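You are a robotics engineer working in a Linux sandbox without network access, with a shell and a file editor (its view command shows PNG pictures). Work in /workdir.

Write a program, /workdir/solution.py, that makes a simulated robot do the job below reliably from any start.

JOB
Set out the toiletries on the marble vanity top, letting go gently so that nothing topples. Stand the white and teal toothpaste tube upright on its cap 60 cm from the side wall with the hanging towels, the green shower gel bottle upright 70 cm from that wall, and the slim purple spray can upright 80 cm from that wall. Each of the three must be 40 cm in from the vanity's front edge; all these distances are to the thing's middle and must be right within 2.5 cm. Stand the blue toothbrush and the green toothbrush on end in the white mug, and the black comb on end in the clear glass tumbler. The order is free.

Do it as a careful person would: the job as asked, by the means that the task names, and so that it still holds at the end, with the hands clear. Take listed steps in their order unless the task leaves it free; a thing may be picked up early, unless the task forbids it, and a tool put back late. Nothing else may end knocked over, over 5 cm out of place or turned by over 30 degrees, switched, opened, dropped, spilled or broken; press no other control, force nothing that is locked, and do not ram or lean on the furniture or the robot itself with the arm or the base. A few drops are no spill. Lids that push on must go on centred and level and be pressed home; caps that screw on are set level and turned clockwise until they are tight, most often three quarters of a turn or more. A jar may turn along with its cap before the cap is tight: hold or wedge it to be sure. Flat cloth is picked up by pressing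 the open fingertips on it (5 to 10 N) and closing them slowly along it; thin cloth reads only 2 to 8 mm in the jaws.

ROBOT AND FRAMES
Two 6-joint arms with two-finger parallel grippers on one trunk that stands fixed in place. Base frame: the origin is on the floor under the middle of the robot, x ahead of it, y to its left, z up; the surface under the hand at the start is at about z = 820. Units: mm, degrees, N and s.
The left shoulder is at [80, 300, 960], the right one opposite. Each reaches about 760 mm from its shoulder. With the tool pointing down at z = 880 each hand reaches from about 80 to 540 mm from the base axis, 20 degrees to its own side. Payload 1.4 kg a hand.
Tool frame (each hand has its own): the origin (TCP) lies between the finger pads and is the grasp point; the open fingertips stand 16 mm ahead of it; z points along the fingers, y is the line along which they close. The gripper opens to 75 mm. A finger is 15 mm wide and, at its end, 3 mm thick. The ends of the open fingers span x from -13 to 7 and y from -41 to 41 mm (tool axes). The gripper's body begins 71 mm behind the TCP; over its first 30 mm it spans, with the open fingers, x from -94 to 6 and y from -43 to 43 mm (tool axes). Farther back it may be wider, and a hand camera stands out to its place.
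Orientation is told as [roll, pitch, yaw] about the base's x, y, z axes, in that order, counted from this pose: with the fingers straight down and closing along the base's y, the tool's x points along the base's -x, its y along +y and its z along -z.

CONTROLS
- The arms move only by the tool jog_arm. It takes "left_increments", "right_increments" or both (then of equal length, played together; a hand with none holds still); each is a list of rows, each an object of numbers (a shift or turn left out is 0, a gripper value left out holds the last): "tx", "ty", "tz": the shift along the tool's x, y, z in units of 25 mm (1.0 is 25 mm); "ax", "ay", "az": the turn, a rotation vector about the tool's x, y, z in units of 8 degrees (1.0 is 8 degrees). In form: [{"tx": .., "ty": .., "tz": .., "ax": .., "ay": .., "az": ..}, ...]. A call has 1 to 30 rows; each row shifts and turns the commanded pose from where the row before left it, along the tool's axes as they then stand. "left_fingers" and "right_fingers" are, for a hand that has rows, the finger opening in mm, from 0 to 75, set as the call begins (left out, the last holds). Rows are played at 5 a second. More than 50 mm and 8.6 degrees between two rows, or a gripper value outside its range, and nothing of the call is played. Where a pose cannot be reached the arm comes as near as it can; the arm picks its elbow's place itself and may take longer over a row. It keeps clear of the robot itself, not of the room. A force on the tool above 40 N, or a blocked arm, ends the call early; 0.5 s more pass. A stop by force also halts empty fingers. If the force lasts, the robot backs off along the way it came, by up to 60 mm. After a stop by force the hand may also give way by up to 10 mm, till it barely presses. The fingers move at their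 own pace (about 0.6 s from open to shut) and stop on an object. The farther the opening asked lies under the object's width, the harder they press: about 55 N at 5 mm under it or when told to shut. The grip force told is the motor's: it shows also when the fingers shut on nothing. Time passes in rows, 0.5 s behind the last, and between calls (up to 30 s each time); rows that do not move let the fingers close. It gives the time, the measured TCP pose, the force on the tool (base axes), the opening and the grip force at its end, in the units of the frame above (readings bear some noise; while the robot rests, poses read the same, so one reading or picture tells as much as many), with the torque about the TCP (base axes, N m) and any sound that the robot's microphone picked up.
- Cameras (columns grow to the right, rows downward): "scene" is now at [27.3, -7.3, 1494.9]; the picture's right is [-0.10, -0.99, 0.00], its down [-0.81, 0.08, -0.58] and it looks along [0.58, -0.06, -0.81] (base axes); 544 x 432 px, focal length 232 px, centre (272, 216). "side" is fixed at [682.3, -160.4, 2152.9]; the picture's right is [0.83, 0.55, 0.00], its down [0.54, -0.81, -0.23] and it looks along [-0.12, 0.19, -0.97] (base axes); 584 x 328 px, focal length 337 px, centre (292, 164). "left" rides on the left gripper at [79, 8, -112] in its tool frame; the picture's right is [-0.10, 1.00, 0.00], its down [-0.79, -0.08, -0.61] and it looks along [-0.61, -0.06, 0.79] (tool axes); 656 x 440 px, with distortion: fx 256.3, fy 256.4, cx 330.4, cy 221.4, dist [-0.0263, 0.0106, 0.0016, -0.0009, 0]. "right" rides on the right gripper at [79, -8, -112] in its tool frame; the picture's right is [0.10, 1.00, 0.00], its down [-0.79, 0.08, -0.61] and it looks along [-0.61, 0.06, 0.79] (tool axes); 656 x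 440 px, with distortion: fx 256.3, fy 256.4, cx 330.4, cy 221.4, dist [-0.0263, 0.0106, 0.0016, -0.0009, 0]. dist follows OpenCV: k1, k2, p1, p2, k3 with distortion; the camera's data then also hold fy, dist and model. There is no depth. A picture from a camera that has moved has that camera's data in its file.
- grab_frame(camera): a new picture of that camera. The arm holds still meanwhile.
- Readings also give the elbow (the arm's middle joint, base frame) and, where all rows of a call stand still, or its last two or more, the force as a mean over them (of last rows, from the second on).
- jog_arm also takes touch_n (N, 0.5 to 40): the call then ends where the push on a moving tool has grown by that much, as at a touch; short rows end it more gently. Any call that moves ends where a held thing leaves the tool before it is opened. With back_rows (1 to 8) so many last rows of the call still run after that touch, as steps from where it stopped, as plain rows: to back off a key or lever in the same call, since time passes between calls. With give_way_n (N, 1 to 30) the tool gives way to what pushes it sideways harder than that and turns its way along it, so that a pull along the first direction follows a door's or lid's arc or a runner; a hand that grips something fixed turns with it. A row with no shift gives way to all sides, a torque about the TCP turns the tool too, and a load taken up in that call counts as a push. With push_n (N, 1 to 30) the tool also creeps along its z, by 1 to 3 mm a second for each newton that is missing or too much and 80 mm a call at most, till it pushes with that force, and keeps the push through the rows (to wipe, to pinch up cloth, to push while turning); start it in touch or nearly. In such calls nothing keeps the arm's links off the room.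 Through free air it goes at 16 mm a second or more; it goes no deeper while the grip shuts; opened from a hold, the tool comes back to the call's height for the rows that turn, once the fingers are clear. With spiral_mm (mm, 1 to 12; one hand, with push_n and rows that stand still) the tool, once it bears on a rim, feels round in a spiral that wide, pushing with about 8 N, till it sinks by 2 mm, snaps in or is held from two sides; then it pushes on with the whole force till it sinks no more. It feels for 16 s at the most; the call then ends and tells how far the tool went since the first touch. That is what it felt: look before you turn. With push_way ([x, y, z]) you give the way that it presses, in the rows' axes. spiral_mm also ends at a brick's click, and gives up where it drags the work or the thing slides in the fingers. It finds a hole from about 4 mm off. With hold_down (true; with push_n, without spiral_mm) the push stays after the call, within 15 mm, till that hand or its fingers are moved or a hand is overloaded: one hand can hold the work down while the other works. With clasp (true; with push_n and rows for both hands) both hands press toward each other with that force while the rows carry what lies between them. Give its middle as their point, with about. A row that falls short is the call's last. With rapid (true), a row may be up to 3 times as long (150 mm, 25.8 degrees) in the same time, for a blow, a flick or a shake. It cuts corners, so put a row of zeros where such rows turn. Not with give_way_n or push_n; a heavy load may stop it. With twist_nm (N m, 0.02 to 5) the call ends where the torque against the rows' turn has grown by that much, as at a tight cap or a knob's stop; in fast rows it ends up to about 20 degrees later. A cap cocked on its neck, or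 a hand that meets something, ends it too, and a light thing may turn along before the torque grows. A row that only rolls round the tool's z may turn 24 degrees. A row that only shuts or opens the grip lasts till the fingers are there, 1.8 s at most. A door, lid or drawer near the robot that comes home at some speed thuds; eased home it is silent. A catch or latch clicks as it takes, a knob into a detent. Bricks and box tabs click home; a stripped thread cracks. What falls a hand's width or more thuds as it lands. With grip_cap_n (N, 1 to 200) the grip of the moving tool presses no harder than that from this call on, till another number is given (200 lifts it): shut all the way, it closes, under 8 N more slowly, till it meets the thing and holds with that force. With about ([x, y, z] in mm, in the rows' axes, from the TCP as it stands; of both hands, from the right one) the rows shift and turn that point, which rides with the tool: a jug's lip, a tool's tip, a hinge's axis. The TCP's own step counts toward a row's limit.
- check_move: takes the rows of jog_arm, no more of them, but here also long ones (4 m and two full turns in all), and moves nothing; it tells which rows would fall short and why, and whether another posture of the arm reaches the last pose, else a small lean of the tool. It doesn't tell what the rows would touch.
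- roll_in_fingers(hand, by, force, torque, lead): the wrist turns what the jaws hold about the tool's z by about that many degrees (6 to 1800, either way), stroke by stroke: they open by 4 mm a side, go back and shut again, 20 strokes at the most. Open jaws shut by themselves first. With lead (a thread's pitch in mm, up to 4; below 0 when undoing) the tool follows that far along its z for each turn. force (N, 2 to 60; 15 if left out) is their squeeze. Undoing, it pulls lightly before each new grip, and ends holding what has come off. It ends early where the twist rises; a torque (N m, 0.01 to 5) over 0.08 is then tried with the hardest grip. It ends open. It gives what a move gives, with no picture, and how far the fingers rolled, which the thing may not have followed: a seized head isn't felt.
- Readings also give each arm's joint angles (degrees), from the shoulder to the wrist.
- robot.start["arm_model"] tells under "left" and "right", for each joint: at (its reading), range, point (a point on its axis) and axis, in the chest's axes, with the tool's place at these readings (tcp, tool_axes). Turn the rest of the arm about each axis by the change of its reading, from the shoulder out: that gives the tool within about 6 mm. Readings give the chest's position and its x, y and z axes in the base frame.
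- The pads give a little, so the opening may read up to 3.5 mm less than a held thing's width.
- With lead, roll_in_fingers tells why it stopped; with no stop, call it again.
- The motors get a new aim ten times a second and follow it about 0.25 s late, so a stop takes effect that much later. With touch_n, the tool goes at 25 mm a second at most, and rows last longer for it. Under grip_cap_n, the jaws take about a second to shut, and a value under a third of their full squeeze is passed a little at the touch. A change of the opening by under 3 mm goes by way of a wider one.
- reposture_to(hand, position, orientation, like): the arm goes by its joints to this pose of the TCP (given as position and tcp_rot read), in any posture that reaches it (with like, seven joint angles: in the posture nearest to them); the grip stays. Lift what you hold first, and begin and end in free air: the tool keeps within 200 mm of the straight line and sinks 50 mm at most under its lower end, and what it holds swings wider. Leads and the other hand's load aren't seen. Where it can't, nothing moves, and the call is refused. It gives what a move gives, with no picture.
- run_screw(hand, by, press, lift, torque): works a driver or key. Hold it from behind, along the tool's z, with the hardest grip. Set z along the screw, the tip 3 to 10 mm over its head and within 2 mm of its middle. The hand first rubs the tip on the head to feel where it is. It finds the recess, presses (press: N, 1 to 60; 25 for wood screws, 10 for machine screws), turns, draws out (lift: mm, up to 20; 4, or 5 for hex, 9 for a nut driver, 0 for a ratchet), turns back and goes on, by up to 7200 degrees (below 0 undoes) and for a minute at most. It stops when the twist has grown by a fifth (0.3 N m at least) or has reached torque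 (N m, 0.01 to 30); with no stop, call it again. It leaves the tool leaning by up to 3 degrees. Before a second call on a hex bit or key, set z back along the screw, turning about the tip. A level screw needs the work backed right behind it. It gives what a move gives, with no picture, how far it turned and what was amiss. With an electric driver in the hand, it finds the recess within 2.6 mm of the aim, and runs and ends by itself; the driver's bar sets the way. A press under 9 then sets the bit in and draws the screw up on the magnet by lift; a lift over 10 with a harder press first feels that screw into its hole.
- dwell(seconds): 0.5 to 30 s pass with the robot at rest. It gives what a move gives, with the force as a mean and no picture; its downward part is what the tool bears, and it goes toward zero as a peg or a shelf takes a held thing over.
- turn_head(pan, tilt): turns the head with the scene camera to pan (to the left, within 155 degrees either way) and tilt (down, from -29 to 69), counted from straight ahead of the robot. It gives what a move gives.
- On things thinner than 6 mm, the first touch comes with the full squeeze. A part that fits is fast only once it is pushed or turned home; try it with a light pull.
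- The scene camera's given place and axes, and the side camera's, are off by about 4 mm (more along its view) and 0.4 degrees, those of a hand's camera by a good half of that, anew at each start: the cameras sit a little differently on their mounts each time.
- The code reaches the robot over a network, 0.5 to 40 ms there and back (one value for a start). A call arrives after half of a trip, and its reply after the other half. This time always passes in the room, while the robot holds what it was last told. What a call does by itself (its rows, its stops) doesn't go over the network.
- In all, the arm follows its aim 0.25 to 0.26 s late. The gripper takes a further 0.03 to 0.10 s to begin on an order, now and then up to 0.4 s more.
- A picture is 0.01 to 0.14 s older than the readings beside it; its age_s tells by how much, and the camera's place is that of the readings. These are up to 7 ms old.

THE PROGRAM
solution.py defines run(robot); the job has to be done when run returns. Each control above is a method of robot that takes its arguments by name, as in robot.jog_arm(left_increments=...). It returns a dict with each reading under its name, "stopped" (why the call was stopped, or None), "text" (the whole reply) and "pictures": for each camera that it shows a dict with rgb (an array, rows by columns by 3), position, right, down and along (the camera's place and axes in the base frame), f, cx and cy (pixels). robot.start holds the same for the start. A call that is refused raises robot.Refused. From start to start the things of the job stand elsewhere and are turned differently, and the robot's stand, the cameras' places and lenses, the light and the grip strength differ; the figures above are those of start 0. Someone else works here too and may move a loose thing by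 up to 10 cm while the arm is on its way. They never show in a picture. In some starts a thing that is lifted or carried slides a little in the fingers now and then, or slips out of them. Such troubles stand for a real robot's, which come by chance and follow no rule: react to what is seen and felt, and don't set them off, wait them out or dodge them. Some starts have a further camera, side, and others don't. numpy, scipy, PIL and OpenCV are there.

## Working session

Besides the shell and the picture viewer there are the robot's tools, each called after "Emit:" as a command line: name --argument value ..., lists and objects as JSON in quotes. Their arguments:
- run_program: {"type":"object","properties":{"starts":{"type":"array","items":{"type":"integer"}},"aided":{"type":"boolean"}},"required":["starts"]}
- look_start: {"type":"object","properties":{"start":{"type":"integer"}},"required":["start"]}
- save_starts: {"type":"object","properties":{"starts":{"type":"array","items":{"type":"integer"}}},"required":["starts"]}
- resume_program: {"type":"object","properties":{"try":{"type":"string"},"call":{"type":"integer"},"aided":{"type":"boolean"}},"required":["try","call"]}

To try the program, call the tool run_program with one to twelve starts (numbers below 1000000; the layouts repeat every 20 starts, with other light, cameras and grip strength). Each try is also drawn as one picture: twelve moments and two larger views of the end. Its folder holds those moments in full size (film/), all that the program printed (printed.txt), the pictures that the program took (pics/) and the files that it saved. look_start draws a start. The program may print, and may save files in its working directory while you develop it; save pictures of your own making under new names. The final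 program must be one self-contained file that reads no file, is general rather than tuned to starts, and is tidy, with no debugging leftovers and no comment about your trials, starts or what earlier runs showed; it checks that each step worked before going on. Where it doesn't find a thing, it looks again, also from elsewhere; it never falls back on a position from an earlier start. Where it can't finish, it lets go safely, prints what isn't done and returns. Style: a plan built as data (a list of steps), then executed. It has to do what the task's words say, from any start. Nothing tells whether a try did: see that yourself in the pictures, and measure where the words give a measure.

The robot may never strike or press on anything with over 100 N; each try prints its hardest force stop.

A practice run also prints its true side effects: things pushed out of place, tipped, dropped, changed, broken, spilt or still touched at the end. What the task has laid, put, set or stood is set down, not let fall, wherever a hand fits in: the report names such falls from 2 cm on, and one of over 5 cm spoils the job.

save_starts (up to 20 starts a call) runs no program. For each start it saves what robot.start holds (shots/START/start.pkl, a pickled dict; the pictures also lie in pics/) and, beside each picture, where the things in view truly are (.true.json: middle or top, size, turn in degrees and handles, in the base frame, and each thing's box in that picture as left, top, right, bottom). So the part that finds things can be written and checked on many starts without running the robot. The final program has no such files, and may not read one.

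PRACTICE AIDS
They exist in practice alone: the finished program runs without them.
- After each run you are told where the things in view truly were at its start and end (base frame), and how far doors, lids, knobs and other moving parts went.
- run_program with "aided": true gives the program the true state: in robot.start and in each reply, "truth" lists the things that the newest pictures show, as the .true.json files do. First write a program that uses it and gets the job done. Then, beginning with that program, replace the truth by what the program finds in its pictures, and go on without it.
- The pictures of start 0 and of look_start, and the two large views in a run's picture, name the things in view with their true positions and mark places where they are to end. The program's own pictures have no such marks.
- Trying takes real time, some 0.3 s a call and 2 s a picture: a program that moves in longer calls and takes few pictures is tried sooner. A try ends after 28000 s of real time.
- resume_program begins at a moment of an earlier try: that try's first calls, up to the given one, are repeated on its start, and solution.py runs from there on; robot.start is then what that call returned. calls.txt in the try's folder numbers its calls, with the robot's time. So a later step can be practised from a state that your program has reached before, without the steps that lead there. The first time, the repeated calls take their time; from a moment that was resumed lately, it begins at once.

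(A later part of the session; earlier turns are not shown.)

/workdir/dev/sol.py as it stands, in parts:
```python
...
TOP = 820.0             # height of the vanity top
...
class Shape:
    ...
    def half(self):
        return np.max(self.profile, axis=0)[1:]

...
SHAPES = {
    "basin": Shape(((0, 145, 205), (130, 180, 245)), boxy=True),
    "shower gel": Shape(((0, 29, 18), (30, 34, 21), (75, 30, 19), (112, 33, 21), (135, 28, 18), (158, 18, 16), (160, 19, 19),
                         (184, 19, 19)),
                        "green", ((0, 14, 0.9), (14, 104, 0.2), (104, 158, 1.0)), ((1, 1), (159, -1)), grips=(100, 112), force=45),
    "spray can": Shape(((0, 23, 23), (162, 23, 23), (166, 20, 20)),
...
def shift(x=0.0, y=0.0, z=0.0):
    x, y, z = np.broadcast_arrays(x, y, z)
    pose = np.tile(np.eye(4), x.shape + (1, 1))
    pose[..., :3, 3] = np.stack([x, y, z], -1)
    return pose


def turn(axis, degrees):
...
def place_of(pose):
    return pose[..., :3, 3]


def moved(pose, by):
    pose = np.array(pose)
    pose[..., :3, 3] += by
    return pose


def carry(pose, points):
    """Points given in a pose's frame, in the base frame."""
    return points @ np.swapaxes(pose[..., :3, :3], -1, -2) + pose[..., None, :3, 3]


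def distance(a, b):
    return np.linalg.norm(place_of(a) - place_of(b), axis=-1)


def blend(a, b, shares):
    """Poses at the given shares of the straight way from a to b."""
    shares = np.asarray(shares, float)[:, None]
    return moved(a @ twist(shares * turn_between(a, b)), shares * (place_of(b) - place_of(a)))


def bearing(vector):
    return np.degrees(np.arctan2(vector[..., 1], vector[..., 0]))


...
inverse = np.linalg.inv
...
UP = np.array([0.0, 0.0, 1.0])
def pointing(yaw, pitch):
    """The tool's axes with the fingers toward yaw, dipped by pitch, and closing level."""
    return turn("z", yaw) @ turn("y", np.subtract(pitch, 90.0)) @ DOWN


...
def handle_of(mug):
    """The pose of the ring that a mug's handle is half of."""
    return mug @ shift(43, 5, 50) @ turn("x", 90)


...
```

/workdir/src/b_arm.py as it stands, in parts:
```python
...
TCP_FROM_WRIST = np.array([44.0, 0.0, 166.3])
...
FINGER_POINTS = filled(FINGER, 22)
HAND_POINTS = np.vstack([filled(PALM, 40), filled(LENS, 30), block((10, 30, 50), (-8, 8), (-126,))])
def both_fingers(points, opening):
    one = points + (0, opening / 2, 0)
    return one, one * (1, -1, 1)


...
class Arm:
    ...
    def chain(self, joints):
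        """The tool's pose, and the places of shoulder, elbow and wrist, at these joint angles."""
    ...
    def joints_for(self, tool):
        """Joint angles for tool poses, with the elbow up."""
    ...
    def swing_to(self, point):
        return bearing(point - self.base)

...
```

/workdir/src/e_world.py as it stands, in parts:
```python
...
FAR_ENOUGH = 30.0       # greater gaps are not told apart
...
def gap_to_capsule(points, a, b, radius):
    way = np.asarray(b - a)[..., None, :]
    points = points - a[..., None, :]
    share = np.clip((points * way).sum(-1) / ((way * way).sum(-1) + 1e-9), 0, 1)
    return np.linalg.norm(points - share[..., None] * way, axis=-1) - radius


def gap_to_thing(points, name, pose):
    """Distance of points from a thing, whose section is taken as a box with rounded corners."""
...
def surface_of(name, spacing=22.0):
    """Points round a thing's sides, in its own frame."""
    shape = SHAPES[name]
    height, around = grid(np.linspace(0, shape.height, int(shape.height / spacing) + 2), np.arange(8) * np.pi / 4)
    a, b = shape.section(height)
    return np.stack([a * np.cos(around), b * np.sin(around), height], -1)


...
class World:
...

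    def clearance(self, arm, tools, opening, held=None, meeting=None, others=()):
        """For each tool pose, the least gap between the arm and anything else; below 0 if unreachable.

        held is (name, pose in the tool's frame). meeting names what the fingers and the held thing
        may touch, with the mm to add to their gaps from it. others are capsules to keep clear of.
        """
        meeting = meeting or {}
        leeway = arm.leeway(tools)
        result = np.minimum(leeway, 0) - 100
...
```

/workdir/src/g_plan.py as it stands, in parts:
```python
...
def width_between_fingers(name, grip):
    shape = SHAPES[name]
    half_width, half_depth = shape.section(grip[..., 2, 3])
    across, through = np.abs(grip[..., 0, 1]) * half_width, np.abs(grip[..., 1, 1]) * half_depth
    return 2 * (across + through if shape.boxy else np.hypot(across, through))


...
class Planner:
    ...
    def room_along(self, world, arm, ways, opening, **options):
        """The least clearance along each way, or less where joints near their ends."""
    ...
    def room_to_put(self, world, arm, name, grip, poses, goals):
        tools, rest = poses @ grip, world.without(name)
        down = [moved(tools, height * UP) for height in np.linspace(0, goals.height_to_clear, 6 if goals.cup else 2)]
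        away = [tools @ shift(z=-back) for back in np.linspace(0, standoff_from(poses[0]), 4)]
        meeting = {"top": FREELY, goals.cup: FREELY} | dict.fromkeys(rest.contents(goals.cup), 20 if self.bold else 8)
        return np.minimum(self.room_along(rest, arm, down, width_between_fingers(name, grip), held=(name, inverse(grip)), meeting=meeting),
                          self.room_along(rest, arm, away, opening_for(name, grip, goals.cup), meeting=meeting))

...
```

```bash
cd /workdir; cat src/c_view.py; cat dev/log.py dev/lib.py dev/truthlib.py dev/build.py
```

```text
# ---------------------------------------------------------------- pictures

def camera_pose(picture):
    pose = shift(*picture["position"])
    pose[:3, :3] = Rotation.from_matrix(np.column_stack([picture[k] for k in ("right", "down", "along")])).as_matrix()
    return pose


def ramp(values, none, full):
    return np.clip((values - none) / (full - none), 0, 1)


def widened(image, slack):
    """Spreads an image's peaks by slack pixels, fading toward the rim."""
    if not slack:
        return image
    return cv2.GaussianBlur(cv2.dilate(image, np.ones((slack // 2 * 2 + 1,) * 2)), (0, 0), slack / 2)


class View:
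    """A picture, freed of distortion, with the camera's pose and the pixels that the robot hides."""

    def __init__(self, picture, arm=None):
        self.arm = arm
        self.focal = np.array([picture["f"], picture.get("fy", picture["f"])])
        self.centre = np.array([picture["cx"], picture["cy"]]) - 0.5
        self.rgb = np.asarray(picture["rgb"], np.uint8)
        if "dist" in picture:
            lens = np.array([[self.focal[0], 0, self.centre[0]], [0, self.focal[1], self.centre[1]], [0, 0, 1]])
            maps = cv2.initUndistortRectifyMap(lens, np.array(picture["dist"], float), None, lens,
                                               self.rgb.shape[1::-1], cv2.CV_32FC1)
            self.rgb = cv2.remap(self.rgb, *maps, cv2.INTER_CUBIC, borderMode=cv2.BORDER_REPLICATE)
        self.read_pose = camera_pose(picture)
        self.pose = self.read_pose
        self.free = np.zeros(self.rgb.shape[:2], np.float32)
        self.free[3:-3, 3:-3] = 1
        self.maps = {}

    def project(self, points):
        """Pixels and depths of points in the base frame."""
        local = (points - place_of(self.pose)) @ self.pose[:3, :3]
        depth = local[..., 2]
        pixels = local[..., :2] / np.maximum(depth, 1e-3)[..., None] * self.focal + self.centre
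        return np.clip(pixels, -3e4, 3e4), depth

    def projector(self, poses):
        """A function that gives pixels and depths of points x, y, z in each pose's frame, with a row for each pose."""
        lens = np.array([[self.focal[0], 0, self.centre[0]], [0, self.focal[1], self.centre[1]], [0, 0, 1]])
        matrix = np.moveaxis(np.float32(lens @ inverse(self.pose)[:3] @ poses), 0, -1)[..., None].copy()

        def project(x, y, z):
            u, v, depth = (row[0] * x + row[1] * y + (row[2] * z + row[3]) for row in matrix)
            scale = 1 / np.maximum(depth, 10)
            return np.stack([u * scale, v * scale], -1), depth
        return project

    def rays(self, pixels):
        """Directions of pixels, in the camera's axes."""
        flat = (pixels - self.centre) / self.focal
        return np.concatenate([flat, np.ones_like(flat[..., :1])], -1)

    def at_height(self, pixels, height):
        """Where the pixels' rays meet a level plane."""
        rays = self.rays(pixels) @ self.pose[:3, :3].T
        return place_of(self.pose) + rays * ((height - self.pose[2, 3]) / np.minimum(rays[..., 2], -1e-3))[..., None]

    @staticmethod
    def sample(image, pixels, blending=cv2.INTER_LINEAR):
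        flat = np.asarray(pixels, np.float32).reshape(-1, 2)
        padded = np.concatenate([flat, np.zeros((-len(flat) % 1024, 2), np.float32)]).reshape(-1, 1024, 2)
        values = cv2.remap(image, padded, None, blending)
        return values.reshape((-1,) + image.shape[2:])[:len(flat)].reshape(pixels.shape[:-1] + image.shape[2:])

    def blank(self, mask, corners, margin):
        """Clears the outline of a convex body in a mask."""
        pixels, depth = self.project(corners)
        if (depth > 15).sum() > 2:
            outline = cv2.convexHull(pixels[depth > 15].round().astype(np.int32))
            cv2.fillConvexPoly(mask, outline, 0)
            cv2.polylines(mask, [outline], True, 0, 2 * margin + 1)

    def hide_robot(self, arms):
        ball = np.vstack([np.eye(3) * 1.1, np.eye(3) * -1.1, block(*[(-0.62, 0.62)] * 3)])
        for arm in arms:
            if arm is self.arm:
                tool = self.pose @ inverse(arm.mount)
                for part in (*both_fingers(FINGER, arm.opening), PALM):
                    self.blank(self.free, carry(tool, part), 5)
            else:
                for a, b, radius in arm.links(arm.pose):
                    self.blank(self.free, np.vstack([a + radius * ball, b + radius * ball]), 2)

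    def straight_edges(self):
        """Long straight edges: the normals of their planes of sight (camera axes) and their lengths."""
        found = cv2.createLineSegmentDetector().detect(cv2.cvtColor(self.rgb, cv2.COLOR_RGB2GRAY))[0]
        ends = np.zeros((0, 2, 2)) if found is None else found.reshape(-1, 2, 2).astype(float)
        length = np.linalg.norm(ends[:, 0] - ends[:, 1], axis=1)
        keep = (length > 28) & (self.sample(self.free, ends.mean(1)) > 0.99)
        normals = np.cross(self.rays(ends[keep, 0]), self.rays(ends[keep, 1]))
        return normals / np.linalg.norm(normals, axis=1, keepdims=True), length[keep]

    def edges(self, slack):
        """For each of eight directions, how clear an edge lies across it within slack pixels: 0 to 1."""
        if ("edges", slack) not in self.maps:
            image = cv2.GaussianBlur(np.log(self.rgb + np.float32(25)), (0, 0), 0.7)
            dx, dy = (cv2.Sobel(image, -1, *order, scale=1 / 8) for order in ((1, 0), (0, 1)))
            xx, xy, yy = (cv2.GaussianBlur(product.mean(2), (0, 0), 0.7) for product in (dx * dx, dx * dy, dy * dy))
            grain = 2.5 * np.sqrt(np.median(xx + yy)) + 0.006
            layers = []
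            for angle in np.arange(8) * np.pi / 8:
                across = (xx - yy) * np.float32(np.cos(2 * angle)) + 2 * xy * np.float32(np.sin(2 * angle))
                across = np.sqrt(np.maximum(across - 0.55 * (xx + yy), 0) / 0.45)
                layer = across / (across + grain)
                layers.append(widened(layer, slack) - cv2.GaussianBlur(layer, (0, 0), 3 + 2 * slack))
            self.maps["edges", slack] = np.array(layers)
        return self.maps["edges", slack]

    def edge_along(self, pixels, ahead, slack):
        """How clear an edge runs from each pixel toward the one ahead of it."""
        edges, way = self.edges(slack), ahead - pixels
        layer = np.rint(np.arctan2(way[..., 0], -way[..., 1]) * np.float32(8 / np.pi)).astype(np.int8) & 7
        stacked = pixels.copy()
        stacked[..., 1] += layer * np.float32(edges.shape[1])
        return self.sample(edges.reshape(-1, edges.shape[2]), stacked)

    def speckle(self):
        """How finely mottled the picture is round each pixel: 0 to 1."""
        if "speckle" not in self.maps:
            grey = cv2.GaussianBlur(np.log(self.rgb.mean(2, dtype=np.float32) + 25), (0, 0), 0.6)
            least = np.sqrt(np.maximum(cv2.cornerMinEigenVal(grey, 5), 0))
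            self.maps["speckle"] = least / (least + 3 * np.median(least) + 0.008)
        return self.maps["speckle"]

    def tint(self, colour):
        """How surely each pixel has a colour, judged against the room's greys: 0 to 1."""
        if colour not in self.maps:
            rgb = cv2.GaussianBlur(self.rgb.astype(np.float32), (0, 0), 0.6) + 1
            grey = rgb[rgb.mean(2) > np.percentile(rgb, 60)]
            rgb /= np.median(grey / grey.mean(1, keepdims=True), axis=0)
            hue, saturation, value = np.moveaxis(cv2.cvtColor(rgb, cv2.COLOR_RGB2HSV), -1, 0)
            if colour == "black":
                sure = ramp(value / np.percentile(value, 92), 0.6, 0.4) * ramp(saturation, 0.45, 0.3)
            else:
                sure = ramp(np.abs(wrapped(hue - HUES[colour])), 26, 14) * ramp(saturation * value / (value + 25), 0.1, 0.25)
            self.maps[colour] = sure.astype(np.float32)
        return self.maps[colour]
import pickle, time, traceback
np.set_printoptions(precision=1, suppress=True, linewidth=200)
LOG, SHOTS, STATE = open("log.txt", "w"), [], {"truth": [], "now": [], "t": 0, "n": 0, "last": {}}
_print = print
from collections import defaultdict
COST = defaultdict(lambda: np.zeros(4))


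def say(*a):
    _print("%4.0f #%d" % (STATE["t"], STATE["n"]), *a, file=LOG, flush=True)


def print(*a):
    say("PRINT", *a)
    _print(*a)


def ints(v):
    return ",".join("%d" % round(x) for x in np.ravel(v))


class Proxy:
    def __init__(self, robot):
        self._r, self.start, self.Refused = robot, robot.start, robot.Refused

    def __getattr__(self, name):
        def call(**kw):
            t0 = time.time()
            r = getattr(self._r, name)(**kw)
            COST[name] += np.array([1, time.time() - t0, len(kw.get("left_increments", kw.get("right_increments", ()))), len(r.get("pictures", ()))])
            STATE["t"] = r.get("t", STATE["t"])
            STATE["n"] += 1
            if name == "jog_arm":
                STATE["now"] = []
            if name == "grab_frame":
                STATE["truth"] = r.get("truth", [])
                STATE["now"] = STATE["now"] + STATE["truth"]
                for t in STATE["truth"]:
                    if t["name"] in TRUE_NAMES and t["name"] != "toothbrush":
                        old = STATE["last"].get(t["name"])
                        if old and t["name"] in ("mug", "tumbler", "nail brush") and np.linalg.norm(np.subtract(old["centre"], t["centre"])) > 3:
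                            say("   ** moved", t["name"], old["centre"], t["centre"])
                        STATE["last"][t["name"]] = t
            odd = {k: v for k, v in r.items() if any(w in k for w in ("sound", "heard", "reach")) or (k == "stopped" and v)}
            if odd:
                say("   !!", name, odd)
            if name == "jog_arm" and not odd and any(w in r["text"] for w in ("thud", "click", "slip", "left the")):
                say("   !!text", r["text"][-300:])
            return r
        return call


def spy(cls, name, after):
    old = cls[name] if isinstance(cls, dict) else getattr(cls, name)

    def new(*a, **k):
        out = old(*a, **k)
        after(out, *a, **k)
        return out
    cls.__setitem__(name, new) if isinstance(cls, dict) else setattr(cls, name, new)


def keep_view(view, self, *a):
    w = STATE.get("worker")
    view.index = len(SHOTS)
    SHOTS.append(dict(png=cv2.imencode(".png", view.rgb)[1], free=np.packbits(view.free > 0.5), focal=view.focal, centre=view.centre, pose=view.pose,
                      read_pose=view.read_pose, arm=view.arm and view.arm.side, truth=STATE["truth"], t=STATE["t"], n=STATE["n"],
                      tools=[(a.pose, a.opening) for a in self.arms]))


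FITS = []


def note(kind, views, world, name, pose, text, **more):
    FITS.append(dict(kind=kind, views=[v.index for v in views], world=dict(world.__dict__), name=name, pose=pose, **more))
    truth = [t for v in views[::-1] for t in SHOTS[v.index]["truth"]]
    say("   %s[%d] %s" % (kind, len(FITS) - 1, name[:5]), "v%d" % len(views), "NONE" if pose is None else "err " + pose_error(name, pose, truth), text)


def grip_note(out, views, world, name, tool, grip):
    truth = [t for v in views for t in SHOTS[v.index]["truth"]]
    note("grip", views, world, name, tool @ inverse(out), "was " + pose_error(name, tool @ inverse(grip), truth), tool=tool, grip=grip)


def all_note(out, views, world, names):
    truth = [t for v in views for t in SHOTS[v.index]["truth"]]
    FITS.append(dict(kind="all", views=[v.index for v in views], world=dict(world.__dict__), names=names))
    if any(t["name"] == "vanity top" for t in truth):
        say("room", ints(np.array([world.front, world.left_wall, world.right_wall]) - true_room(truth)))
    say("   all[%d]" % (len(FITS) - 1), " | ".join(n[:3] + " " + (pose_error(n, out[n], truth) if n in out else "NONE") for n in names if n != "basin"))


G = globals()
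spy(Eyes, "from_hand", keep_view)
spy(Eyes, "from_head", keep_view)
spy(G, "find_near", lambda out, views, world, name, guess: note("near", views, world, name, out and out.pose, out and "q%d s%.1f d%d" % (100 * out.quality, out.seen, distance(out.pose, guess)), guess=guess))
spy(G, "find_in_cup", lambda out, views, world, name, cup, guess: note("cup", views, world, name, out.pose, "q%d s%.1f" % (100 * out.quality, out.seen), guess=guess, cup=cup))
spy(G, "find_grip", grip_note)
spy(G, "turn_to_handle", lambda out, views, world: note("handle", views, world, "mug", out, ""))
spy(G, "find_anywhere", all_note)
spy(Worker, "confirm", lambda out, s, views, names: out and say("   doubtful", {n: f and round(float(f.quality), 2) for n, f in out.items()}))
spy(Arm, "lower", lambda out, s, t, b: say("   lower", out, "miss", ints(place_of(s.pose) - place_of(t)), ints(turn_between(t, s.pose)), "lag", ints(place_of(s.read_pose()) - place_of(s.aim)), "F", ints(s.reading[s.side + "_wrist_force"])))
spy(Arm, "grasp", lambda out, s, *a: say("   grasp", s.opening, "z%.0f" % s.pose[2, 3]))
spy(Arm, "settle", lambda out, s, t, **k: say("   settle miss", ints(place_of(s.pose) - place_of(t)), ints(turn_between(t, s.pose))) if distance(s.pose, t) > 2 + k.get("within", 2) else None)
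_carry_out, _init, _run = Worker.carry_out, Worker.__init__, run


def carry_out(self, m):
    a, b = m.start @ m.grip, m.goal @ m.grip
    say("MOVE", m.thing, m.arm.side, "%.0f/%.0f" % (m.ease, m.merit), ints(place_of(a)), "%d/%d" % (bearing(a[:3, 2]), lean_of(a) - 90), "->", ints(place_of(b)), "%d/%d" % (bearing(b[:3, 2]), lean_of(b) - 90), m.goals.cup)
    return _carry_out(self, m)


def init(self, robot):
    STATE["worker"] = self
    _init(self, robot)


Worker.carry_out, Worker.__init__ = carry_out, init


def run(robot):
    t0 = time.time()
    try:
        _run(Proxy(robot))
    except Exception:
        say(traceback.format_exc())
        _print(traceback.format_exc()[-400:])
    w = STATE["worker"]
    say("END real %.0f s" % (time.time() - t0), {k: ints(v) for k, v in COST.items()})
    arms = [dict(offsets=a.offsets, sag=a.sag, mount=a.mount, mount_error=a.mount_error) for a in w.arms]
    pickle.dump(dict(shots=SHOTS, fits=FITS, arms=arms, head_error=w.eyes.head_error, world=w.world and dict(w.world.__dict__)), open("log.pkl", "wb"))
import sys,pickle,time,json,glob; sys.path.insert(0,'/workdir/dev')
from sol import *
exec(open('/workdir/dev/truthlib.py').read())
np.set_printoptions(precision=1,suppress=True,linewidth=200)
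class R: pass
def load_run(run):
    d=pickle.load(open(glob.glob(f'/workdir/runs/{run}*/log.pkl')[0],'rb'))
    r=R(); r.start=pickle.load(open('/workdir/shots/0/start.pkl','rb')); arms={}
    for h,a in zip(('left','right'),d['arms']):
        arms[h]=Arm(r,h); arms[h].__dict__.update(a); arms[h].set_errors(a['offsets'],a['sag'])
    for s in d['shots']:
        rgb=cv2.imdecode(s['png'],1); P=s['read_pose']
        v=View(dict(rgb=rgb,f=s['focal'][0],fy=s['focal'][1],cx=s['centre'][0]+.5,cy=s['centre'][1]+.5,position=P[:3,3],right=P[:3,0],down=P[:3,1],along=P[:3,2]),arms.get(s['arm']))
        v.pose=(P@d['head_error'] if 'head_error' in d else s['pose']) if not v.arm else v.arm.true_from_read(P@inverse(v.arm.mount))@v.arm.mount@v.arm.mount_error; v.free=np.unpackbits(s['free'])[:rgb.shape[0]*rgb.shape[1]].reshape(rgb.shape[:2]).astype(np.float32); s['view']=v
    return d['shots'],arms,d
def draw(v,things,z=1,im=None,col=(255,0,0)):
    if im is None: im=cv2.resize(v.rgb,None,fx=z,fy=z,interpolation=cv2.INTER_CUBIC)
    for n,p in things.items():
        sh=SHAPES[n]; t=np.linspace(0,2*np.pi,40); m=np.zeros(im.shape[:2],np.uint8); rings=[]
        for h,a,b in sh.profile:
            c,s=np.cos(t),np.sin(t)
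            if sh.boxy: c,s=np.sign(c)*abs(c)**.4,np.sign(s)*abs(s)**.4
            px,dep=v.project(carry(p,np.stack([a*c,b*s,h+0*t],-1))); rings.append(((px+.5)*z-.5,dep))
        if min(d.min() for _,d in rings)<10: continue
        for a,b in zip(rings,rings[1:]): cv2.fillConvexPoly(m,cv2.convexHull(np.vstack([a[0],b[0]]).round().astype(np.int32)),1)
        cs,_=cv2.findContours(m,cv2.RETR_EXTERNAL,cv2.CHAIN_APPROX_NONE)
        for c in cs:
            for q in c[::3,0]: im[q[1],q[0]]=col
    return im
def crop(v,name,pose,size=300,things=None,col=(255,0,0),more=None):
    px,_=v.project(carry(pose,surface_of(name))); c=(px.min(0)+px.max(0))/2; half=min(max((px.max(0)-px.min(0)).max()/2*1.25,20),230); z=size/2/half
    w=View.__new__(View); w.__dict__.update(v.__dict__); M=np.array([[z,0,size/2-z*c[0]],[0,z,size/2-z*c[1]]])
    w.rgb=cv2.warpAffine(v.rgb,M,(size,size),flags=cv2.INTER_CUBIC); w.focal=v.focal*z; w.centre=M[:,:2]@v.centre+M[:,2]
    im=draw(w,{name:pose} if things is None else things,col=col)
    if more: im=draw(w,more,im=im,col=(0,255,255))
    return np.ascontiguousarray(im[::-1,::-1] if v.arm else im)
def sheet(ims,cols,path):
    ims=list(ims); ims+= [np.zeros_like(ims[0])]*(-len(ims)%cols)
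    cv2.imwrite('/workdir/pics/'+path,np.vstack([np.hstack(ims[i:i+cols]) for i in range(0,len(ims),cols)])[...,::-1])
def show_fits(run,idx,path='a.png',size=300,full=False):
    S,arms,d=load_run(run); ims=[]
    for i in idx:
        f=d['fits'][i]
        for k in f['views'][:3]:
            s=S[k]; T=true_things([t for j in f['views'][::-1] for t in S[j]['truth']][::-1]); n=f['name']; p=f['pose'] if f['pose'] is not None else f['guess']
            if full: im=cv2.resize(np.ascontiguousarray(draw(s['view'],{n:p})[::-1,::-1] if s['arm'] else draw(s['view'],{n:p})),(size*3//2,size))
            else: im=crop(s['view'],n,p,size,more={n:T[n]} if n in T and SHAPES[n].stands else None)
            cv2.putText(im,str(i),(3,14),0,.5,(255,255,0),1); ims.append(im)
    sheet(ims,1600//ims[0].shape[1],path)
def unroll(v,n,T):
    sh=SHAPES[n]; to=place_of(v.pose)-place_of(T); to[2]=0; to/=np.linalg.norm(to); side=np.cross(UP,to)
    h,s=np.meshgrid(np.arange(200,-10,-.5),np.arange(-50,50,.5),indexing='ij')
    loc=T[:3,:3].T@to; a,b=sh.section(h); r=1/np.hypot(loc[0]/a,loc[1]/b)
    P=place_of(T)+h[...,None]*UP+s[...,None]*side+r[...,None]*to
    im=v.sample(v.rgb,v.project(P)[0]).copy()
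    for z in range(0,200,20): im[int((200-z)*2),:12]=(255,0,0); cv2.putText(im,str(z),(14,int((200-z)*2)+4),0,.35,(255,255,0),1)
    return im
TRUE_NAMES = {"toothpaste tube": "toothpaste tube", "shower gel bottle": "shower gel", "hair spray can": "spray can",
              "comb": "comb", "mug": "mug", "tumbler": "tumbler", "nail brush": "nail brush", "toothbrush": "toothbrush"}


def true_things(truth):
    out, brushes = {}, []
    for t in truth:
        n = TRUE_NAMES.get(t["name"])
        if not n:
            continue
        c, yaw = np.array(t["centre"], float), t["yaw"]
        if n in ("toothbrush", "comb"):
            L = t["size"][0]
            if abs(t.get("tilt", 0)) > 20 and t["foot_top_z"][1] > 880:
                pose = shift(*c) @ turn("z", yaw) @ turn("y", 90 - t["tilt"]) @ turn("z", 90) @ shift(z=-L / 2)
            else:
                pose = shift(c[0], c[1], TOP + (5 if n == "toothbrush" else 2)) @ turn("z", yaw) @ turn("y", 90) @ turn("z", 90) @ shift(z=-L / 2)
            if n == "toothbrush":
                brushes.append(pose)
            else:
                out[n] = pose
        else:
            if n == "mug":
                c[:2] -= 18.5 * np.array([np.cos(np.radians(yaw)), np.sin(np.radians(yaw))])
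            out[n] = shift(c[0], c[1], t["foot_top_z"][0]) @ turn("z", yaw)
    brushes.sort(key=lambda p: middle_of("green toothbrush", p)[0])
    out.update(zip(("green toothbrush", "blue toothbrush"), brushes))
    return out


def true_room(truth):
    top = [t for t in truth if t["name"] == "vanity top"][0]["top"]
    return top[0] - 480, top[1] + 470, top[1] + 470 - 1550


def pose_error(name, pose, truth):
    """Short text: the middle's error, and the error of the heading."""
    ts = [t for t in truth if TRUE_NAMES.get(t["name"], "?").split()[-1] == name.split()[-1]]
    if not ts:
        return "?"
    m = middle_of(name, pose)
    t = min(ts, key=lambda t: np.linalg.norm(t["centre"] - m))
    c = np.array(t["centre"], float)
    if name == "mug":
        c[:2] -= 18.5 * np.array([np.cos(np.radians(t["yaw"])), np.sin(np.radians(t["yaw"]))])
    c[2] += {"shower gel": 4.5, "spray can": 6, "mug": 0.5}.get(name, 0) * (t.get("tilt", 0) < 45)
    e = m - c
    text = "%d,%d,%d" % tuple(np.round(e))
    if "handles" in t and "toothb" in name:
        text += " h%d,%d,%d" % tuple(np.round(carry(pose, np.array([[0, 0, 57.]]))[0] - t["handles"][0]))
    elif name == "comb":
        axis = (turn("z", t["yaw"]) @ turn("y", 90 - t.get("tilt", 0)))[:3, 2]
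        text += " a%d" % round(np.degrees(np.arccos(np.clip(abs(axis @ pose[:3, 2]), -1, 1))))
    elif name == "mug":
        text += " y%d" % round(wrapped(bearing(pose[:3, 0]) - t["yaw"]))
    elif SHAPES[name].flat and stands(pose):
        text += " y%d" % round(wrapped(bearing(pose[:3, 0]) - t["yaw"], 180))
    if SHAPES[name].stands and (t.get("tilt", 0) > 1 or lean_of(pose) > 1):
        text += " t%d/%d" % (lean_of(pose), t.get("tilt", 0))
    return text
import glob,sys
parts=sorted(glob.glob('/workdir/src/*.py'))
text=''.join(open(p).read().rstrip('\n')+'\n\n\n' for p in parts).rstrip('\n')+'\n'
open('/workdir/dev/sol.py','w').write(text)
if len(sys.argv)>1:
    hook=''.join('\n\n'+open('/workdir/dev/'+h+'.py').read() for h in sys.argv[1:] if h!='final')
    open('/workdir/solution.py','w').write(text+hook)
print(len(text.splitlines()),'lines')
```

```bash
cd /workdir; cp -r src src_bak_010; python - <<'EOF'
import re
p='src/e_world.py'; s=open(p).read()
a=s.index('    def clearance(self, arm, tools')
new='''    def gaps(self, arm, tools, opening, held=None, meeting=None, others=()):
        """The gaps between the arm and what is round it: a row for each tool pose, a column for each obstacle.

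        held gives points on what the hand holds, in the tool's frame. meeting names what the fingers and
        these points may touch, with the mm to add to their gaps from it. others are capsules to keep clear of.
        """
        meeting = meeting or {}
        shoulder, elbow, wrist = np.moveaxis(arm.chain(arm.joints_for(tools))[1], -2, 0)
        tips = np.vstack([*both_fingers(FINGER_POINTS, opening), *([] if held is None else [held])])
        hand = carry(tools, np.vstack([tips, HAND_POINTS]))
        motors = carry(tools, np.array([(-44, 0, -130), -TCP_FROM_WRIST]))
        forearm = wrist[:, None] + np.linspace(0, 1, 5)[:, None] * (elbow - wrist)[:, None]
        points = np.concatenate([hand, motors, forearm], 1)
        radius = np.concatenate([np.zeros(hand.shape[1]), [32, 38, 45, 38, 38, 38, 55]])
        x, y, z = np.moveaxis(points, -1, 0).copy()
        at_tips, body = np.arange(len(radius)) < len(tips), hand[:, len(tips):]
        top = np.maximum(z - TOP, self.front - x) + at_tips * meeting.get("top", 0)
        walls_and_trunk = np.minimum.reduce([self.left_wall - y, y - self.right_wall, np.maximum(x - 150, z - 900)])
        columns = [(top - radius).min(1), (walls_and_trunk - radius).min(1), gap_to_capsule(body, shoulder, elbow, 40).min(1),
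                   gap_to_capsule(body, arm.base - 80 * UP, arm.base, 50).min(1)]

        def keep_off(ends, thickness, gap_at, allowance=0):
            low, high = np.min(ends, 0) - thickness, np.max(ends, 0) + thickness
            reach = radius + FAR_ENOUGH
            near = (z < high[2] + reach) & (x > low[0] - reach) & (x < high[0] + reach)
            near &= (y > low[1] - reach) & (y < high[1] + reach)
            rows, parts = near.nonzero()
            columns.append(np.full(len(tools), FAR_ENOUGH))
            np.minimum.at(columns[-1], rows, gap_at(points[near]) + allowance * at_tips[parts] - radius[parts])

        handle = {"handle": handle_of(self.things["mug"])} if "mug" in self.things else {}
        for name, pose in (self.things | handle).items():
            keep_off(carry(pose, np.outer((0, SHAPES[name].height), UP)), SHAPES[name].half.max(),
                     lambda near: gap_to_thing(near, name, pose), meeting.get(name, 0))
        for a, b, thickness in others:
            keep_off([a, b], thickness, lambda near: gap_to_capsule(near, a, b, thickness))
        return np.minimum(np.column_stack(columns), FAR_ENOUGH)

    def clearance(self, arm, tools, opening, **around):
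        """For each tool pose, the least of its gaps; far below 0 if it is out of reach."""
        leeway = arm.leeway(tools)
        result = np.minimum(leeway, 0) - 100
        if (leeway > 0).any():
            result[leeway > 0] = self.gaps(arm, tools[leeway > 0], opening, **around).min(1)
        return result


def find_path(world, arm, start, end, opening, upright, **around):
    """Poses that lead from start to end by straight, clear ways, or None. A load stays over the top if it can."""
    nodes = [start, end]
    for pose in (start, end):
        swing = arm.swing_to(place_of(pose))
        inward = -turn("z", swing)[:3, 0]
        for back, height, aside in itertools.product((0, 70, 150, 240), (0, 50, 130, 230), (0, -110, 110)):
            via = moved(pose, back * inward + height * UP + aside * np.cross(UP, inward))
            now = arm.swing_to(place_of(via))
            if not aside:
                nodes.append(via)
            if upright:
                nodes.append(shift(*place_of(via)) @ turn("z", now - bearing(pose[:3, 2])) @ moved(pose, -place_of(pose)))
            elif height > 50:
                nodes.extend(shift(*place_of(via)) @ pointing(now, pitch) for pitch in (20, 55))

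    def gaps_at(tools):
        return np.column_stack([FAR_ENOUGH + 20 * np.minimum(arm.leeway(tools), 0), world.gaps(arm, tools, opening, **around)])

    nodes = np.array(nodes)
    gaps = gaps_at(nodes)
    over_top = around["held"] is None or nodes[:, 0, 3] > world.front + 40
    for margin, allowed in ((22, over_top), (10, over_top), (6, True)):
        keep = (gaps.min(1) > margin) & allowed | (np.arange(len(nodes)) < 2)
        path = shortest_path(nodes[keep], gaps[keep], margin, gaps_at)
        if path is not None:
            return path
    return None


def shortest_path(nodes, gaps, margin, gaps_at):
    """A* from the first node to the second. A way keeps the margin, but from what is nearer than that to its ends."""
    cosine = (np.einsum("aij,bij->ab", nodes[:, :3, :3], nodes[:, :3, :3]) - 1) / 2
    length = distance(nodes[:, None], nodes[None]) + 1.5 * np.degrees(np.arccos(np.clip(cosine, -1, 1)))
    queue, paths = [(0.0, 0.0, 0, None)], {}
    for _ in range(2500):
        if not queue:
            break
        _, cost, node, parent = heapq.heappop(queue)
        if node in paths:
            continue
        if parent is not None:
            shares = np.linspace(0, 1, int(length[parent, node] / 18) + 3)[1:-1]
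            widening = 0.15 * length[parent, node] * shares[:, None] - 3
            needed = np.minimum(margin, np.minimum(gaps[parent] + widening, gaps[node] + widening[::-1]))
            if (gaps_at(blend(nodes[parent], nodes[node], shares)) < needed).any():
                continue
        paths[node] = [] if parent is None else paths[parent] + [nodes[node]]
        if node == 1:
            return paths[node]
        for other in set(range(len(nodes))) - set(paths):
            so_far = cost + length[node, other] + 40
            heapq.heappush(queue, (so_far + 1.3 * length[other, 1], so_far, other, node))
    return None
'''
open(p,'w').write(s[:a]+new)

p='src/g_plan.py'; s=open(p).read()
s=s.replace('''        return np.minimum(self.room_along(rest, arm, down, width_between_fingers(name, grip), held=(name, inverse(grip)), meeting=meeting),
''','''        held = carry(inverse(grip), surface_of(name))
        return np.minimum(self.room_along(rest, arm, down, width_between_fingers(name, grip), held=held, meeting=meeting),
''')
open(p,'w').write(s)
EOF
grep -n "lower" runs/010_*/log.txt runs/009_*/log.txt | cut -c1-140; cat dev/t_plan.py dev/t_cup.py dev/par.sh
```

```text
runs/010_start42/log.txt:8: 135 #88    lower True miss 1,2,0 -1,-1,-1 lag -1,3,7 F -2,-1,2
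runs/010_start42/log.txt:27: 268 #175    lower True miss 0,1,-5 0,0,0 lag 4,0,18 F 8,4,8
runs/010_start42/log.txt:33: 314 #217    lower True miss 2,1,1 0,-2,0 lag 5,2,24 F -1,0,4
runs/010_start42/log.txt:37: 379 #248    lower True miss 0,0,-5 0,0,0 lag 3,0,18 F 2,-1,8
runs/010_start42/log.txt:43: 428 #296    lower True miss 2,-1,-1 0,-2,0 lag 6,-1,24 F 0,0,4
runs/010_start42/log.txt:48: 490 #328    lower True miss 2,1,-3 0,-1,0 lag 4,3,14 F 11,-2,6
runs/010_start42/log.txt:55: 535 #368    lower True miss 2,-1,27 0,-2,-2 lag 6,-1,47 F -5,4,7
runs/010_start42/log.txt:61: 583 #414    lower True miss 0,0,-4 0,0,-1 lag 1,-1,23 F -5,2,4
runs/010_start42/log.txt:71: 685 #465    lower True miss 3,0,25 0,-3,-1 lag 11,11,55 F -10,0,4
runs/010_start42/log.txt:77: 748 #512    lower True miss 3,1,4 0,-2,0 lag 5,1,12 F -3,-2,4
runs/010_start42/log.txt:84: 809 #561    lower True miss 2,0,-4 0,-1,0 lag 1,2,0 F -9,0,0
runs/010_start42/log.txt:90: 866 #601    lower True miss 3,0,28 0,-3,0 lag 6,2,26 F -4,1,6
runs/010_start50/log.txt:8: 132 #82    lower True miss 2,0,-3 0,-2,0 lag 0,0,6 F -3,0,2
runs/010_start50/log.txt:14: 189 #128    lower True miss 0,-1,-4 0,-1,0 lag -3,0,3 F 0,0,2
runs/010_start50/log.txt:20: 252 #178    lower True miss 1,-2,-2 0,-1,0 lag -3,-1,-2 F 0,0,2
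runs/010_start50/log.txt:24: 288 #205    lower True miss 1,1,-5 1,0,0 lag 3,0,16 F 2,2,12
runs/010_start50/log.txt:30: 337 #250    lower True miss 2,2,-2 0,-1,-1 lag 4,3,22 F -2,0,1
runs/010_start50/log.txt:34: 375 #277    lower True miss 2,-1,-2 0,0,0 lag 3,-5,19 F 2,-5,10
runs/010_start50/log.txt:40: 422 #323    lower True miss 1,-1,-3 0,-2,0 lag 2,-4,18 F -3,2,4
runs/010_start50/log.txt:44: 456 #351    lower True miss 0,0,-3 0,0,0 lag 3,-1,18 F 3,-2,7
runs/010_start50/log.txt:51: 504 #397    lower True miss 4,-3,28 0,-3,1 lag 12,-7,57 F -3,2,9
runs/010_start50/log.txt:58: 546 #436    lower True miss 3,-2,46 0,-3,0 lag 7,-6,49 F -5,3,8
runs/010_start50/log.txt:64: 599 #489    lower True miss 2,-1,16 0,-2,0 lag 15,-13,69 F -4,2,11
runs/010_start56/log.txt:8: 132 #81    lower True miss 1,1,-1 0,-1,0 lag 0,2,-11 F -2,0,-1
runs/010_start56/log.txt:17: 209 #142    lower True miss 1,0,0 0,-1,0 lag -4,1,-19 F 2,0,0
runs/010_start57/log.txt:8: 130 #81    lower True miss 2,0,-2 0,-1,0 lag -1,0,3 F 3,-1,2
runs/010_start57/log.txt:15: 205 #140    lower True miss 2,0,0 0,-1,1 lag -1,1,5 F -5,-2,0
runs/010_start57/log.txt:21: 282 #201    lower True miss 2,0,0 0,-1,1 lag -1,2,3 F 3,0,1
runs/010_start57/log.txt:27: 342 #246    lower True miss 2,0,-1 0,-1,0 lag 1,3,10 F 0,0,3
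runs/010_start57/log.txt:31: 379 #276    lower True miss 1,0,-2 0,0,0 lag 3,2,16 F 1,1,6
runs/010_start57/log.txt:37: 420 #315    lower True miss 1,0,-5 0,-1,0 lag 4,-1,12 F -3,0,5
runs/010_start57/log.txt:41: 456 #342    lower True miss 0,0,-4 0,0,0 lag 1,3,17 F -1,3,8
runs/010_start57/log.txt:51: 532 #412    lower True miss 1,-1,-2 0,-1,0 lag 2,0,18 F -2,3,3
runs/010_start57/log.txt:55: 573 #443    lower True miss 0,0,-1 0,0,0 lag 1,0,22 F 6,5,7
runs/010_start57/log.txt:69: 691 #508    lower True miss -1,1,-4 0,0,0 lag -3,1,15 F 3,-2,9
runs/010_start57/log.txt:72: 718 #533    lower True miss 0,-1,-2 0,0,0 lag 0,0,23 F 1,-2,10
runs/010_start57/log.txt:76: 753 #560    lower True miss 1,-1,-4 1,0,0 lag 2,0,17 F 7,-1,9
runs/010_start57/log.txt:83: 810 #613    lower True miss 1,-2,-2 0,-2,0 lag 0,-3,22 F -1,1,4
runs/009_start49/log.txt:9: 135 #87    lower True miss 3,2,-7 0,-1,0 lag -2,1,2
runs/009_start49/log.txt:16: 199 #137    lower True miss 1,0,-2 0,-1,0 lag -1,1,1
runs/009_start49/log.txt:23: 264 #189    lower True miss 1,0,-1 0,-1,0 lag -3,1,-15
runs/009_start49/log.txt:27: 302 #217    lower True miss 1,0,-3 0,0,0 lag 2,0,9
runs/009_start49/log.txt:33: 344 #256    lower True miss 2,1,-7 0,-1,0 lag 2,2,10
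runs/009_start49/log.txt:37: 380 #282    lower True miss 0,0,-3 0,0,0 lag 2,1,12
runs/009_start49/log.txt:51: 460 #352    lower True miss 2,-1,-5 0,-1,0 lag 3,-2,10
runs/009_start49/log.txt:55: 492 #378    lower True miss 1,-1,2 0,0,0 lag 5,0,11
runs/009_start49/log.txt:64: 541 #425    lower True miss 2,1,3 0,-1,0 lag 3,3,11
runs/009_start55/log.txt:12: 163 #114    lower False miss -1,0,-27 0,0,0 lag -7,-1,-2
runs/009_start55/log.txt:14: 183 #138    lower False miss -1,-1,-25 0,0,0 lag -6,1,-5
runs/009_start55/log.txt:16: 200 #158    lower True miss 1,-1,-14 0,-1,0 lag -5,1,-3
runs/009_start55/log.txt:23: 278 #220    lower True miss 2,0,-5 0,-1,0 lag -2,0,2
runs/009_start55/log.txt:30: 344 #275    lower True miss 2,0,3 0,-1,0 lag -1,-1,2
runs/009_start55/log.txt:34: 382 #303    lower True miss 0,0,-5 0,0,0 lag 1,1,11
runs/009_start55/log.txt:40: 426 #345    lower True miss 3,-1,-5 0,-1,1 lag 3,-1,11
runs/009_start55/log.txt:44: 462 #371    lower True miss -1,-1,-3 0,0,0 lag 0,-4,14
runs/009_start55/log.txt:50: 509 #417    lower True miss 1,-1,-1 0,-1,0 lag 2,-3,14
runs/009_start55/log.txt:54: 554 #450    lower True miss 1,2,0 1,0,0 lag 0,0,2
runs/009_start55/log.txt:61: 606 #484    lower True miss 1,0,6 0,-1,0 lag 1,0,3
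runs/009_start55/log.txt:68: 659 #517    lower True miss 0,-1,-3 0,0,0 lag 2,-1,16
runs/009_start55/log.txt:71: 683 #541    lower True miss 0,0,-2 0,0,0 lag 2,1,14
runs/009_start55/log.txt:76: 724 #572    lower True miss 0,0,-1 0,0,0 lag -2,-1,3
runs/009_start55/log.txt:83: 768 #612    lower True miss 2,1,0 0,-2,0 lag 2,1,12
import sys,pickle,time,json,glob; sys.path.insert(0,'/workdir/dev')
from sol import *
exec(open('/workdir/dev/truthlib.py').read())
np.set_printoptions(precision=1,suppress=True,linewidth=200)
class R: pass
def load(s):
    r=R(); r.start=pickle.load(open(f'/workdir/shots/{s}/start.pkl','rb'))
    truth={}
    for f in glob.glob(f'/workdir/shots/{s}/pics/*.true.json'):
        for t in (lambda j: j["things"] if isinstance(j,dict) else j)(json.load(open(f))): truth[t['name'],str(t.get('centre'))]=t
    truth=list(truth.values()); w=World(*true_room(truth),true_things(truth))
    w.things['basin']=shift(w.front+430,w.left_wall-1140,TOP)
    return r,w
if __name__=='__main__':
  for s in map(int,sys.argv[1:]):
    r,w=load(s); arms=[Arm(r,h) for h in ('left','right')]; t=time.time(); left=list(JOB); line=''
    for _ in range(12):
        if not left: break
        T=Planner(arms).next_transfer(w,left); bold=T is None
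        T=T or Planner(arms,True).next_transfer(w,left)
        if T is None: line+=' STUCK'; break
        a=T.start@T.grip; b=T.goal@T.grip; st=[x for x in left if x.thing==T.thing][0]
        goal=T.goal
        if T.goals.cup:
            c=place_of(w.things[T.goals.cup]); u=goal[:3,2]*(1,1,0); u/=np.linalg.norm(u); k=30 if 'tooth' in T.thing else 24
            goal=shift(*(c-k*u+8*UP))@leaning_along(2*k*u+87*UP)@turn('z',bearing(u)+90)
        done=T.goals.cup or (not st.cup and np.linalg.norm(place_of(goal)-w.spot(st))<1)
        if st.cup or not done or T.merit<20: line+=' %s%s%s %s %d/%d h%d p%d;'%('BOLD ' if bold else '','' if done else '*',T.thing[:3],T.arm.side[0],T.ease,T.merit,T.grip[2,3],round(lean_of(a)-90))
        if done: left.remove(st)
        w=w.with_thing(T.thing,goal)
    print(s,'t%d'%(time.time()-t),line,flush=True)
from lib import *
for run in sys.argv[1:]:
    S,arms,d=load_run(run); out=[]; false=[]
    for i,f in enumerate(d['fits']):
        if f['kind'] not in('cup','near','all') : continue
        V=[S[k]['view'] for k in f['views']]; w=World(**f['world']); truth=[t for k in f['views'][::-1] for t in S[k]['truth']]
        if f['kind']=='cup' and f['guess'][2,3]<860 and len(V)<10:
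            n=f['name']; r=find_in_cup(V,w,n,f['cup'],f['guess']); out.append('c%d %s v%d %s q%d'%(i,n[:3],len(V),pose_error(n,r.pose,truth).split(' ')[0],100*r.quality))
        if f['kind']=='near' and f['name'] in('mug','tumbler') and f['pose'] is not None and len(V)>1 and distance(S[f['views'][0]]['tools'][0][0],f['pose'])>0:
            cup=f['name']; n='comb' if cup=='tumbler' else 'blue toothbrush'
            if n in w.contents(cup): continue
            hand=V[0]; 
            if not hand.arm or lean_of(hand.pose@inverse(hand.arm.mount))<125: continue
            w=w.with_thing(cup,f['pose']); g=moved(w.things[cup],8*UP); r=find_in_cup(V,w.with_thing('nail brush',w.things['nail brush']),n,cup,g); false.append('%s%d:%d'%(n[0],i,100*r.quality))
    f=d['fits'][1]; w=World(**f['world']); V=[S[k]['view'] for k in (2,3,4,10,14)]
    if 'mug' in w.things and 'tumbler' in w.things:
        for n,cup in (('green toothbrush','mug'),('blue toothbrush','mug'),('comb','tumbler')):
            false.append('S%s:%d'%(n[0],100*find_in_cup(V,w,n,cup,moved(w.things[cup],8*UP)).quality))
    print(run,' | '.join(out),'\n   FALSE',' '.join(false),flush=True)
#!/bin/bash
# usage: par.sh script args...  (splits args over two processes)
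s=$1; shift; n=$#; h=$(( (n+1)/2 ))
OMP_NUM_THREADS=1 OPENBLAS_NUM_THREADS=1 python $s "${@:1:$h}" > /tmp/a.txt 2>&1 &
OMP_NUM_THREADS=1 OPENBLAS_NUM_THREADS=1 python $s "${@:$((h+1))}" > /tmp/b.txt 2>&1; wait; cat /tmp/a.txt /tmp/b.txt
```

```bash
cd /workdir; sed -n 34,100p runs/010_start42/log.txt | cut -c1-190
```

```text
 326 #227    cup[19] comb v2 err -7,0,1 a3 q59 s1.4
 326 #227 MOVE green toothbrush left 20/16 449,142,836 52/90 -> 607,2,938 -28/13 mug
 367 #235    near[20] green v2 err -3,-1,-3 h-3,-1,1 q77 s1.1 d1
 379 #248    lower True miss 0,0,-5 0,0,0 lag 3,0,18 F 2,-1,8
 382 #249    grasp 9.8 z831
 394 #257    grip[21] green v2 err -2,-3,1 h-5,-2,5 was -4,-3,0 h-7,-2,2
 394 #257    near[22] mug v2 err -4,-4,0 y146 q78 s1.0 d6
 404 #267    grip[23] green v3 err -1,-1,-3 h-5,1,-2 was -2,0,1 h-7,2,2
 404 #267    near[24] mug v3 err -3,2,0 y146 q44 s1.7 d5
 428 #296    lower True miss 2,-1,-1 0,-2,0 lag 6,-1,24 F 0,0,4
 441 #308    cup[25] green v3 err -2,-6,-1 h-4,-6,0 q62 s1.3
 441 #308 MOVE blue toothbrush left 17/7 541,151,836 -58/74 -> 606,-8,933 30/2 mug
 478 #315    near[26] blue  v2 err -1,0,-3 h-1,1,1 q84 s1.2 d1
 484 #320    settle miss -3,1,-5 1,1,0
 490 #328    lower True miss 2,1,-3 0,-1,0 lag 4,3,14 F 11,-2,6
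 493 #329    grasp 9.5 z832
 504 #337    grip[27] blue  v2 err -2,-2,-1 h-4,-2,3 was -4,-3,0 h-5,-4,3
 504 #337    near[28] mug v2 err 1,-4,0 y146 q64 s1.5 d5
 504 #337    cup[29] green v2 err 4,-6,-3 h0,-4,-1 q86 s1.0
 516 #346    grip[30] blue  v3 err -6,-2,-2 h-11,-5,-1 was -6,-2,-2 h-10,-5,-1
 516 #346    near[31] mug v3 err -7,-1,0 y146 q43 s0.7 d8
 535 #368    lower True miss 2,-1,27 0,-2,-2 lag 6,-1,47 F -5,4,7
 546 #376    grip[32] blue  v2 err -1,0,-2 h-2,-1,1 was -1,0,-2 h-2,-2,1
 546 #376    near[33] mug v2 err 2,-2,0 y146 q64 s1.2 d2
 546 #376    cup[34] green v2 err 7,-2,-1 h5,-4,-1 q74 s0.6
 559 #385    grip[35] blue  v3 err -6,-5,-8 h-7,-8,-7 was -6,-3,-4 h-8,-6,-3
 559 #385    near[36] mug v3 err -6,-1,0 y146 q36 s0.8 d8
 583 #414    lower True miss 0,0,-4 0,0,-1 lag 1,-1,23 F -5,2,4
 600 #427    cup[37] green v3 err 9,0,-3 h3,-1,-2 q54 s1.0
 600 #427    cup[38] blue  v3 err 8,-2,-3 h4,0,-2 q48 s0.9
 600 #427 MOVE toothpaste tube left 14/26 519,441,904 32/22 -> 531,98,904 -39/22 None
 638 #434    near[39] tooth v2 err 4,4,0 y5 q81 s1.0 d31
 638 #434 MOVE toothpaste tube left 13/17 488,436,920 17/8 -> 801,352,920 11/8 None
 648 #441    near[40] tooth v2 err 5,4,0 y0 q85 s1.2 d0
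 655 #447    near[41] tooth v2 err -1,1,0 y-1 q46 s1.0 d6
 666 #452    grasp 20.5 z918
 680 #459    settle miss -2,-3,-11 0,1,0
 685 #465    lower True miss 3,0,25 0,-3,-1 lag 11,11,55 F -10,0,4
 701 #476    near[42] tooth v2 err 1,1,0 y-2 q69 s1.6 d46
 701 #476 MOVE toothpaste tube left 4/13 771,362,931 19/14 -> 531,325,931 3/14 None
 710 #483    near[43] tooth v2 err 1,-2,0 y2 q81 s1.0 d3
 718 #490    near[44] tooth v2 err 7,4,0 y2 q77 s0.8 d8
 728 #494    grasp 16.0 z933
 748 #512    lower True miss 3,1,4 0,-2,0 lag 5,1,12 F -3,-2,4
 761 #522    near[45] tooth v2 err 4,0,0 y3 q72 s1.5 d8
 761 #522 MOVE toothpaste tube left 13/16 531,325,920 -2/8 -> 801,352,920 11/8 None
 769 #529    near[46] tooth v2 err 4,2,0 y6 q78 s1.4 d2
 776 #535    near[47] tooth v2 err 1,1,0 y5 q42 s1.4 d3
 786 #540    grasp 20.4 z919
 800 #548    settle miss 0,0,-5 0,0,0
 809 #561    lower True miss 2,0,-4 0,-1,0 lag 1,2,0 F -9,0,0
 826 #571    near[48] tooth v2 err 2,2,0 y2 q71 s1.1 d3
 826 #571 MOVE spray can left 24/38 645,202,932 -7/8 -> 601,174,932 -13/8 None
 836 #578    near[49] spray v2 err -2,-3,0 q73 s1.5 d4
 844 #585    near[50] spray v2 err -3,-2,0 q78 s1.1 d1
 852 #588    grasp 46.6 z931
 866 #601    lower True miss 3,0,28 0,-3,0 lag 6,2,26 F -4,1,6
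 878 #611    near[51] spray v2 err -1,0,0 q72 s1.6 d28
 878 #611 MOVE shower gel left 12/17 607,410,920 37/8 -> 801,251,920 -11/8 None
 887 #618    near[52] showe v2 err -11,22,-1 t90/89 q32 s1.8 d350
 930 #632    cup[53] comb v5 err -5,6,2 a4 q72 s3.0
 930 #632    cup[54] green v5 err 7,-1,-1 h4,-1,-1 q42 s2.6
 930 #632    cup[55] blue  v5 err 3,-1,-4 h0,0,-2 q48 s2.4
 930 #632 PRINT Not done: spray can, shower gel.
 930 #632 END real 1763 s {'turn_head': '48,61,0,0', 'dwell': '105,144,0,0', 'grab_frame': '105,170,0,105', 'jog_arm': '374,872,1287,0'}
```

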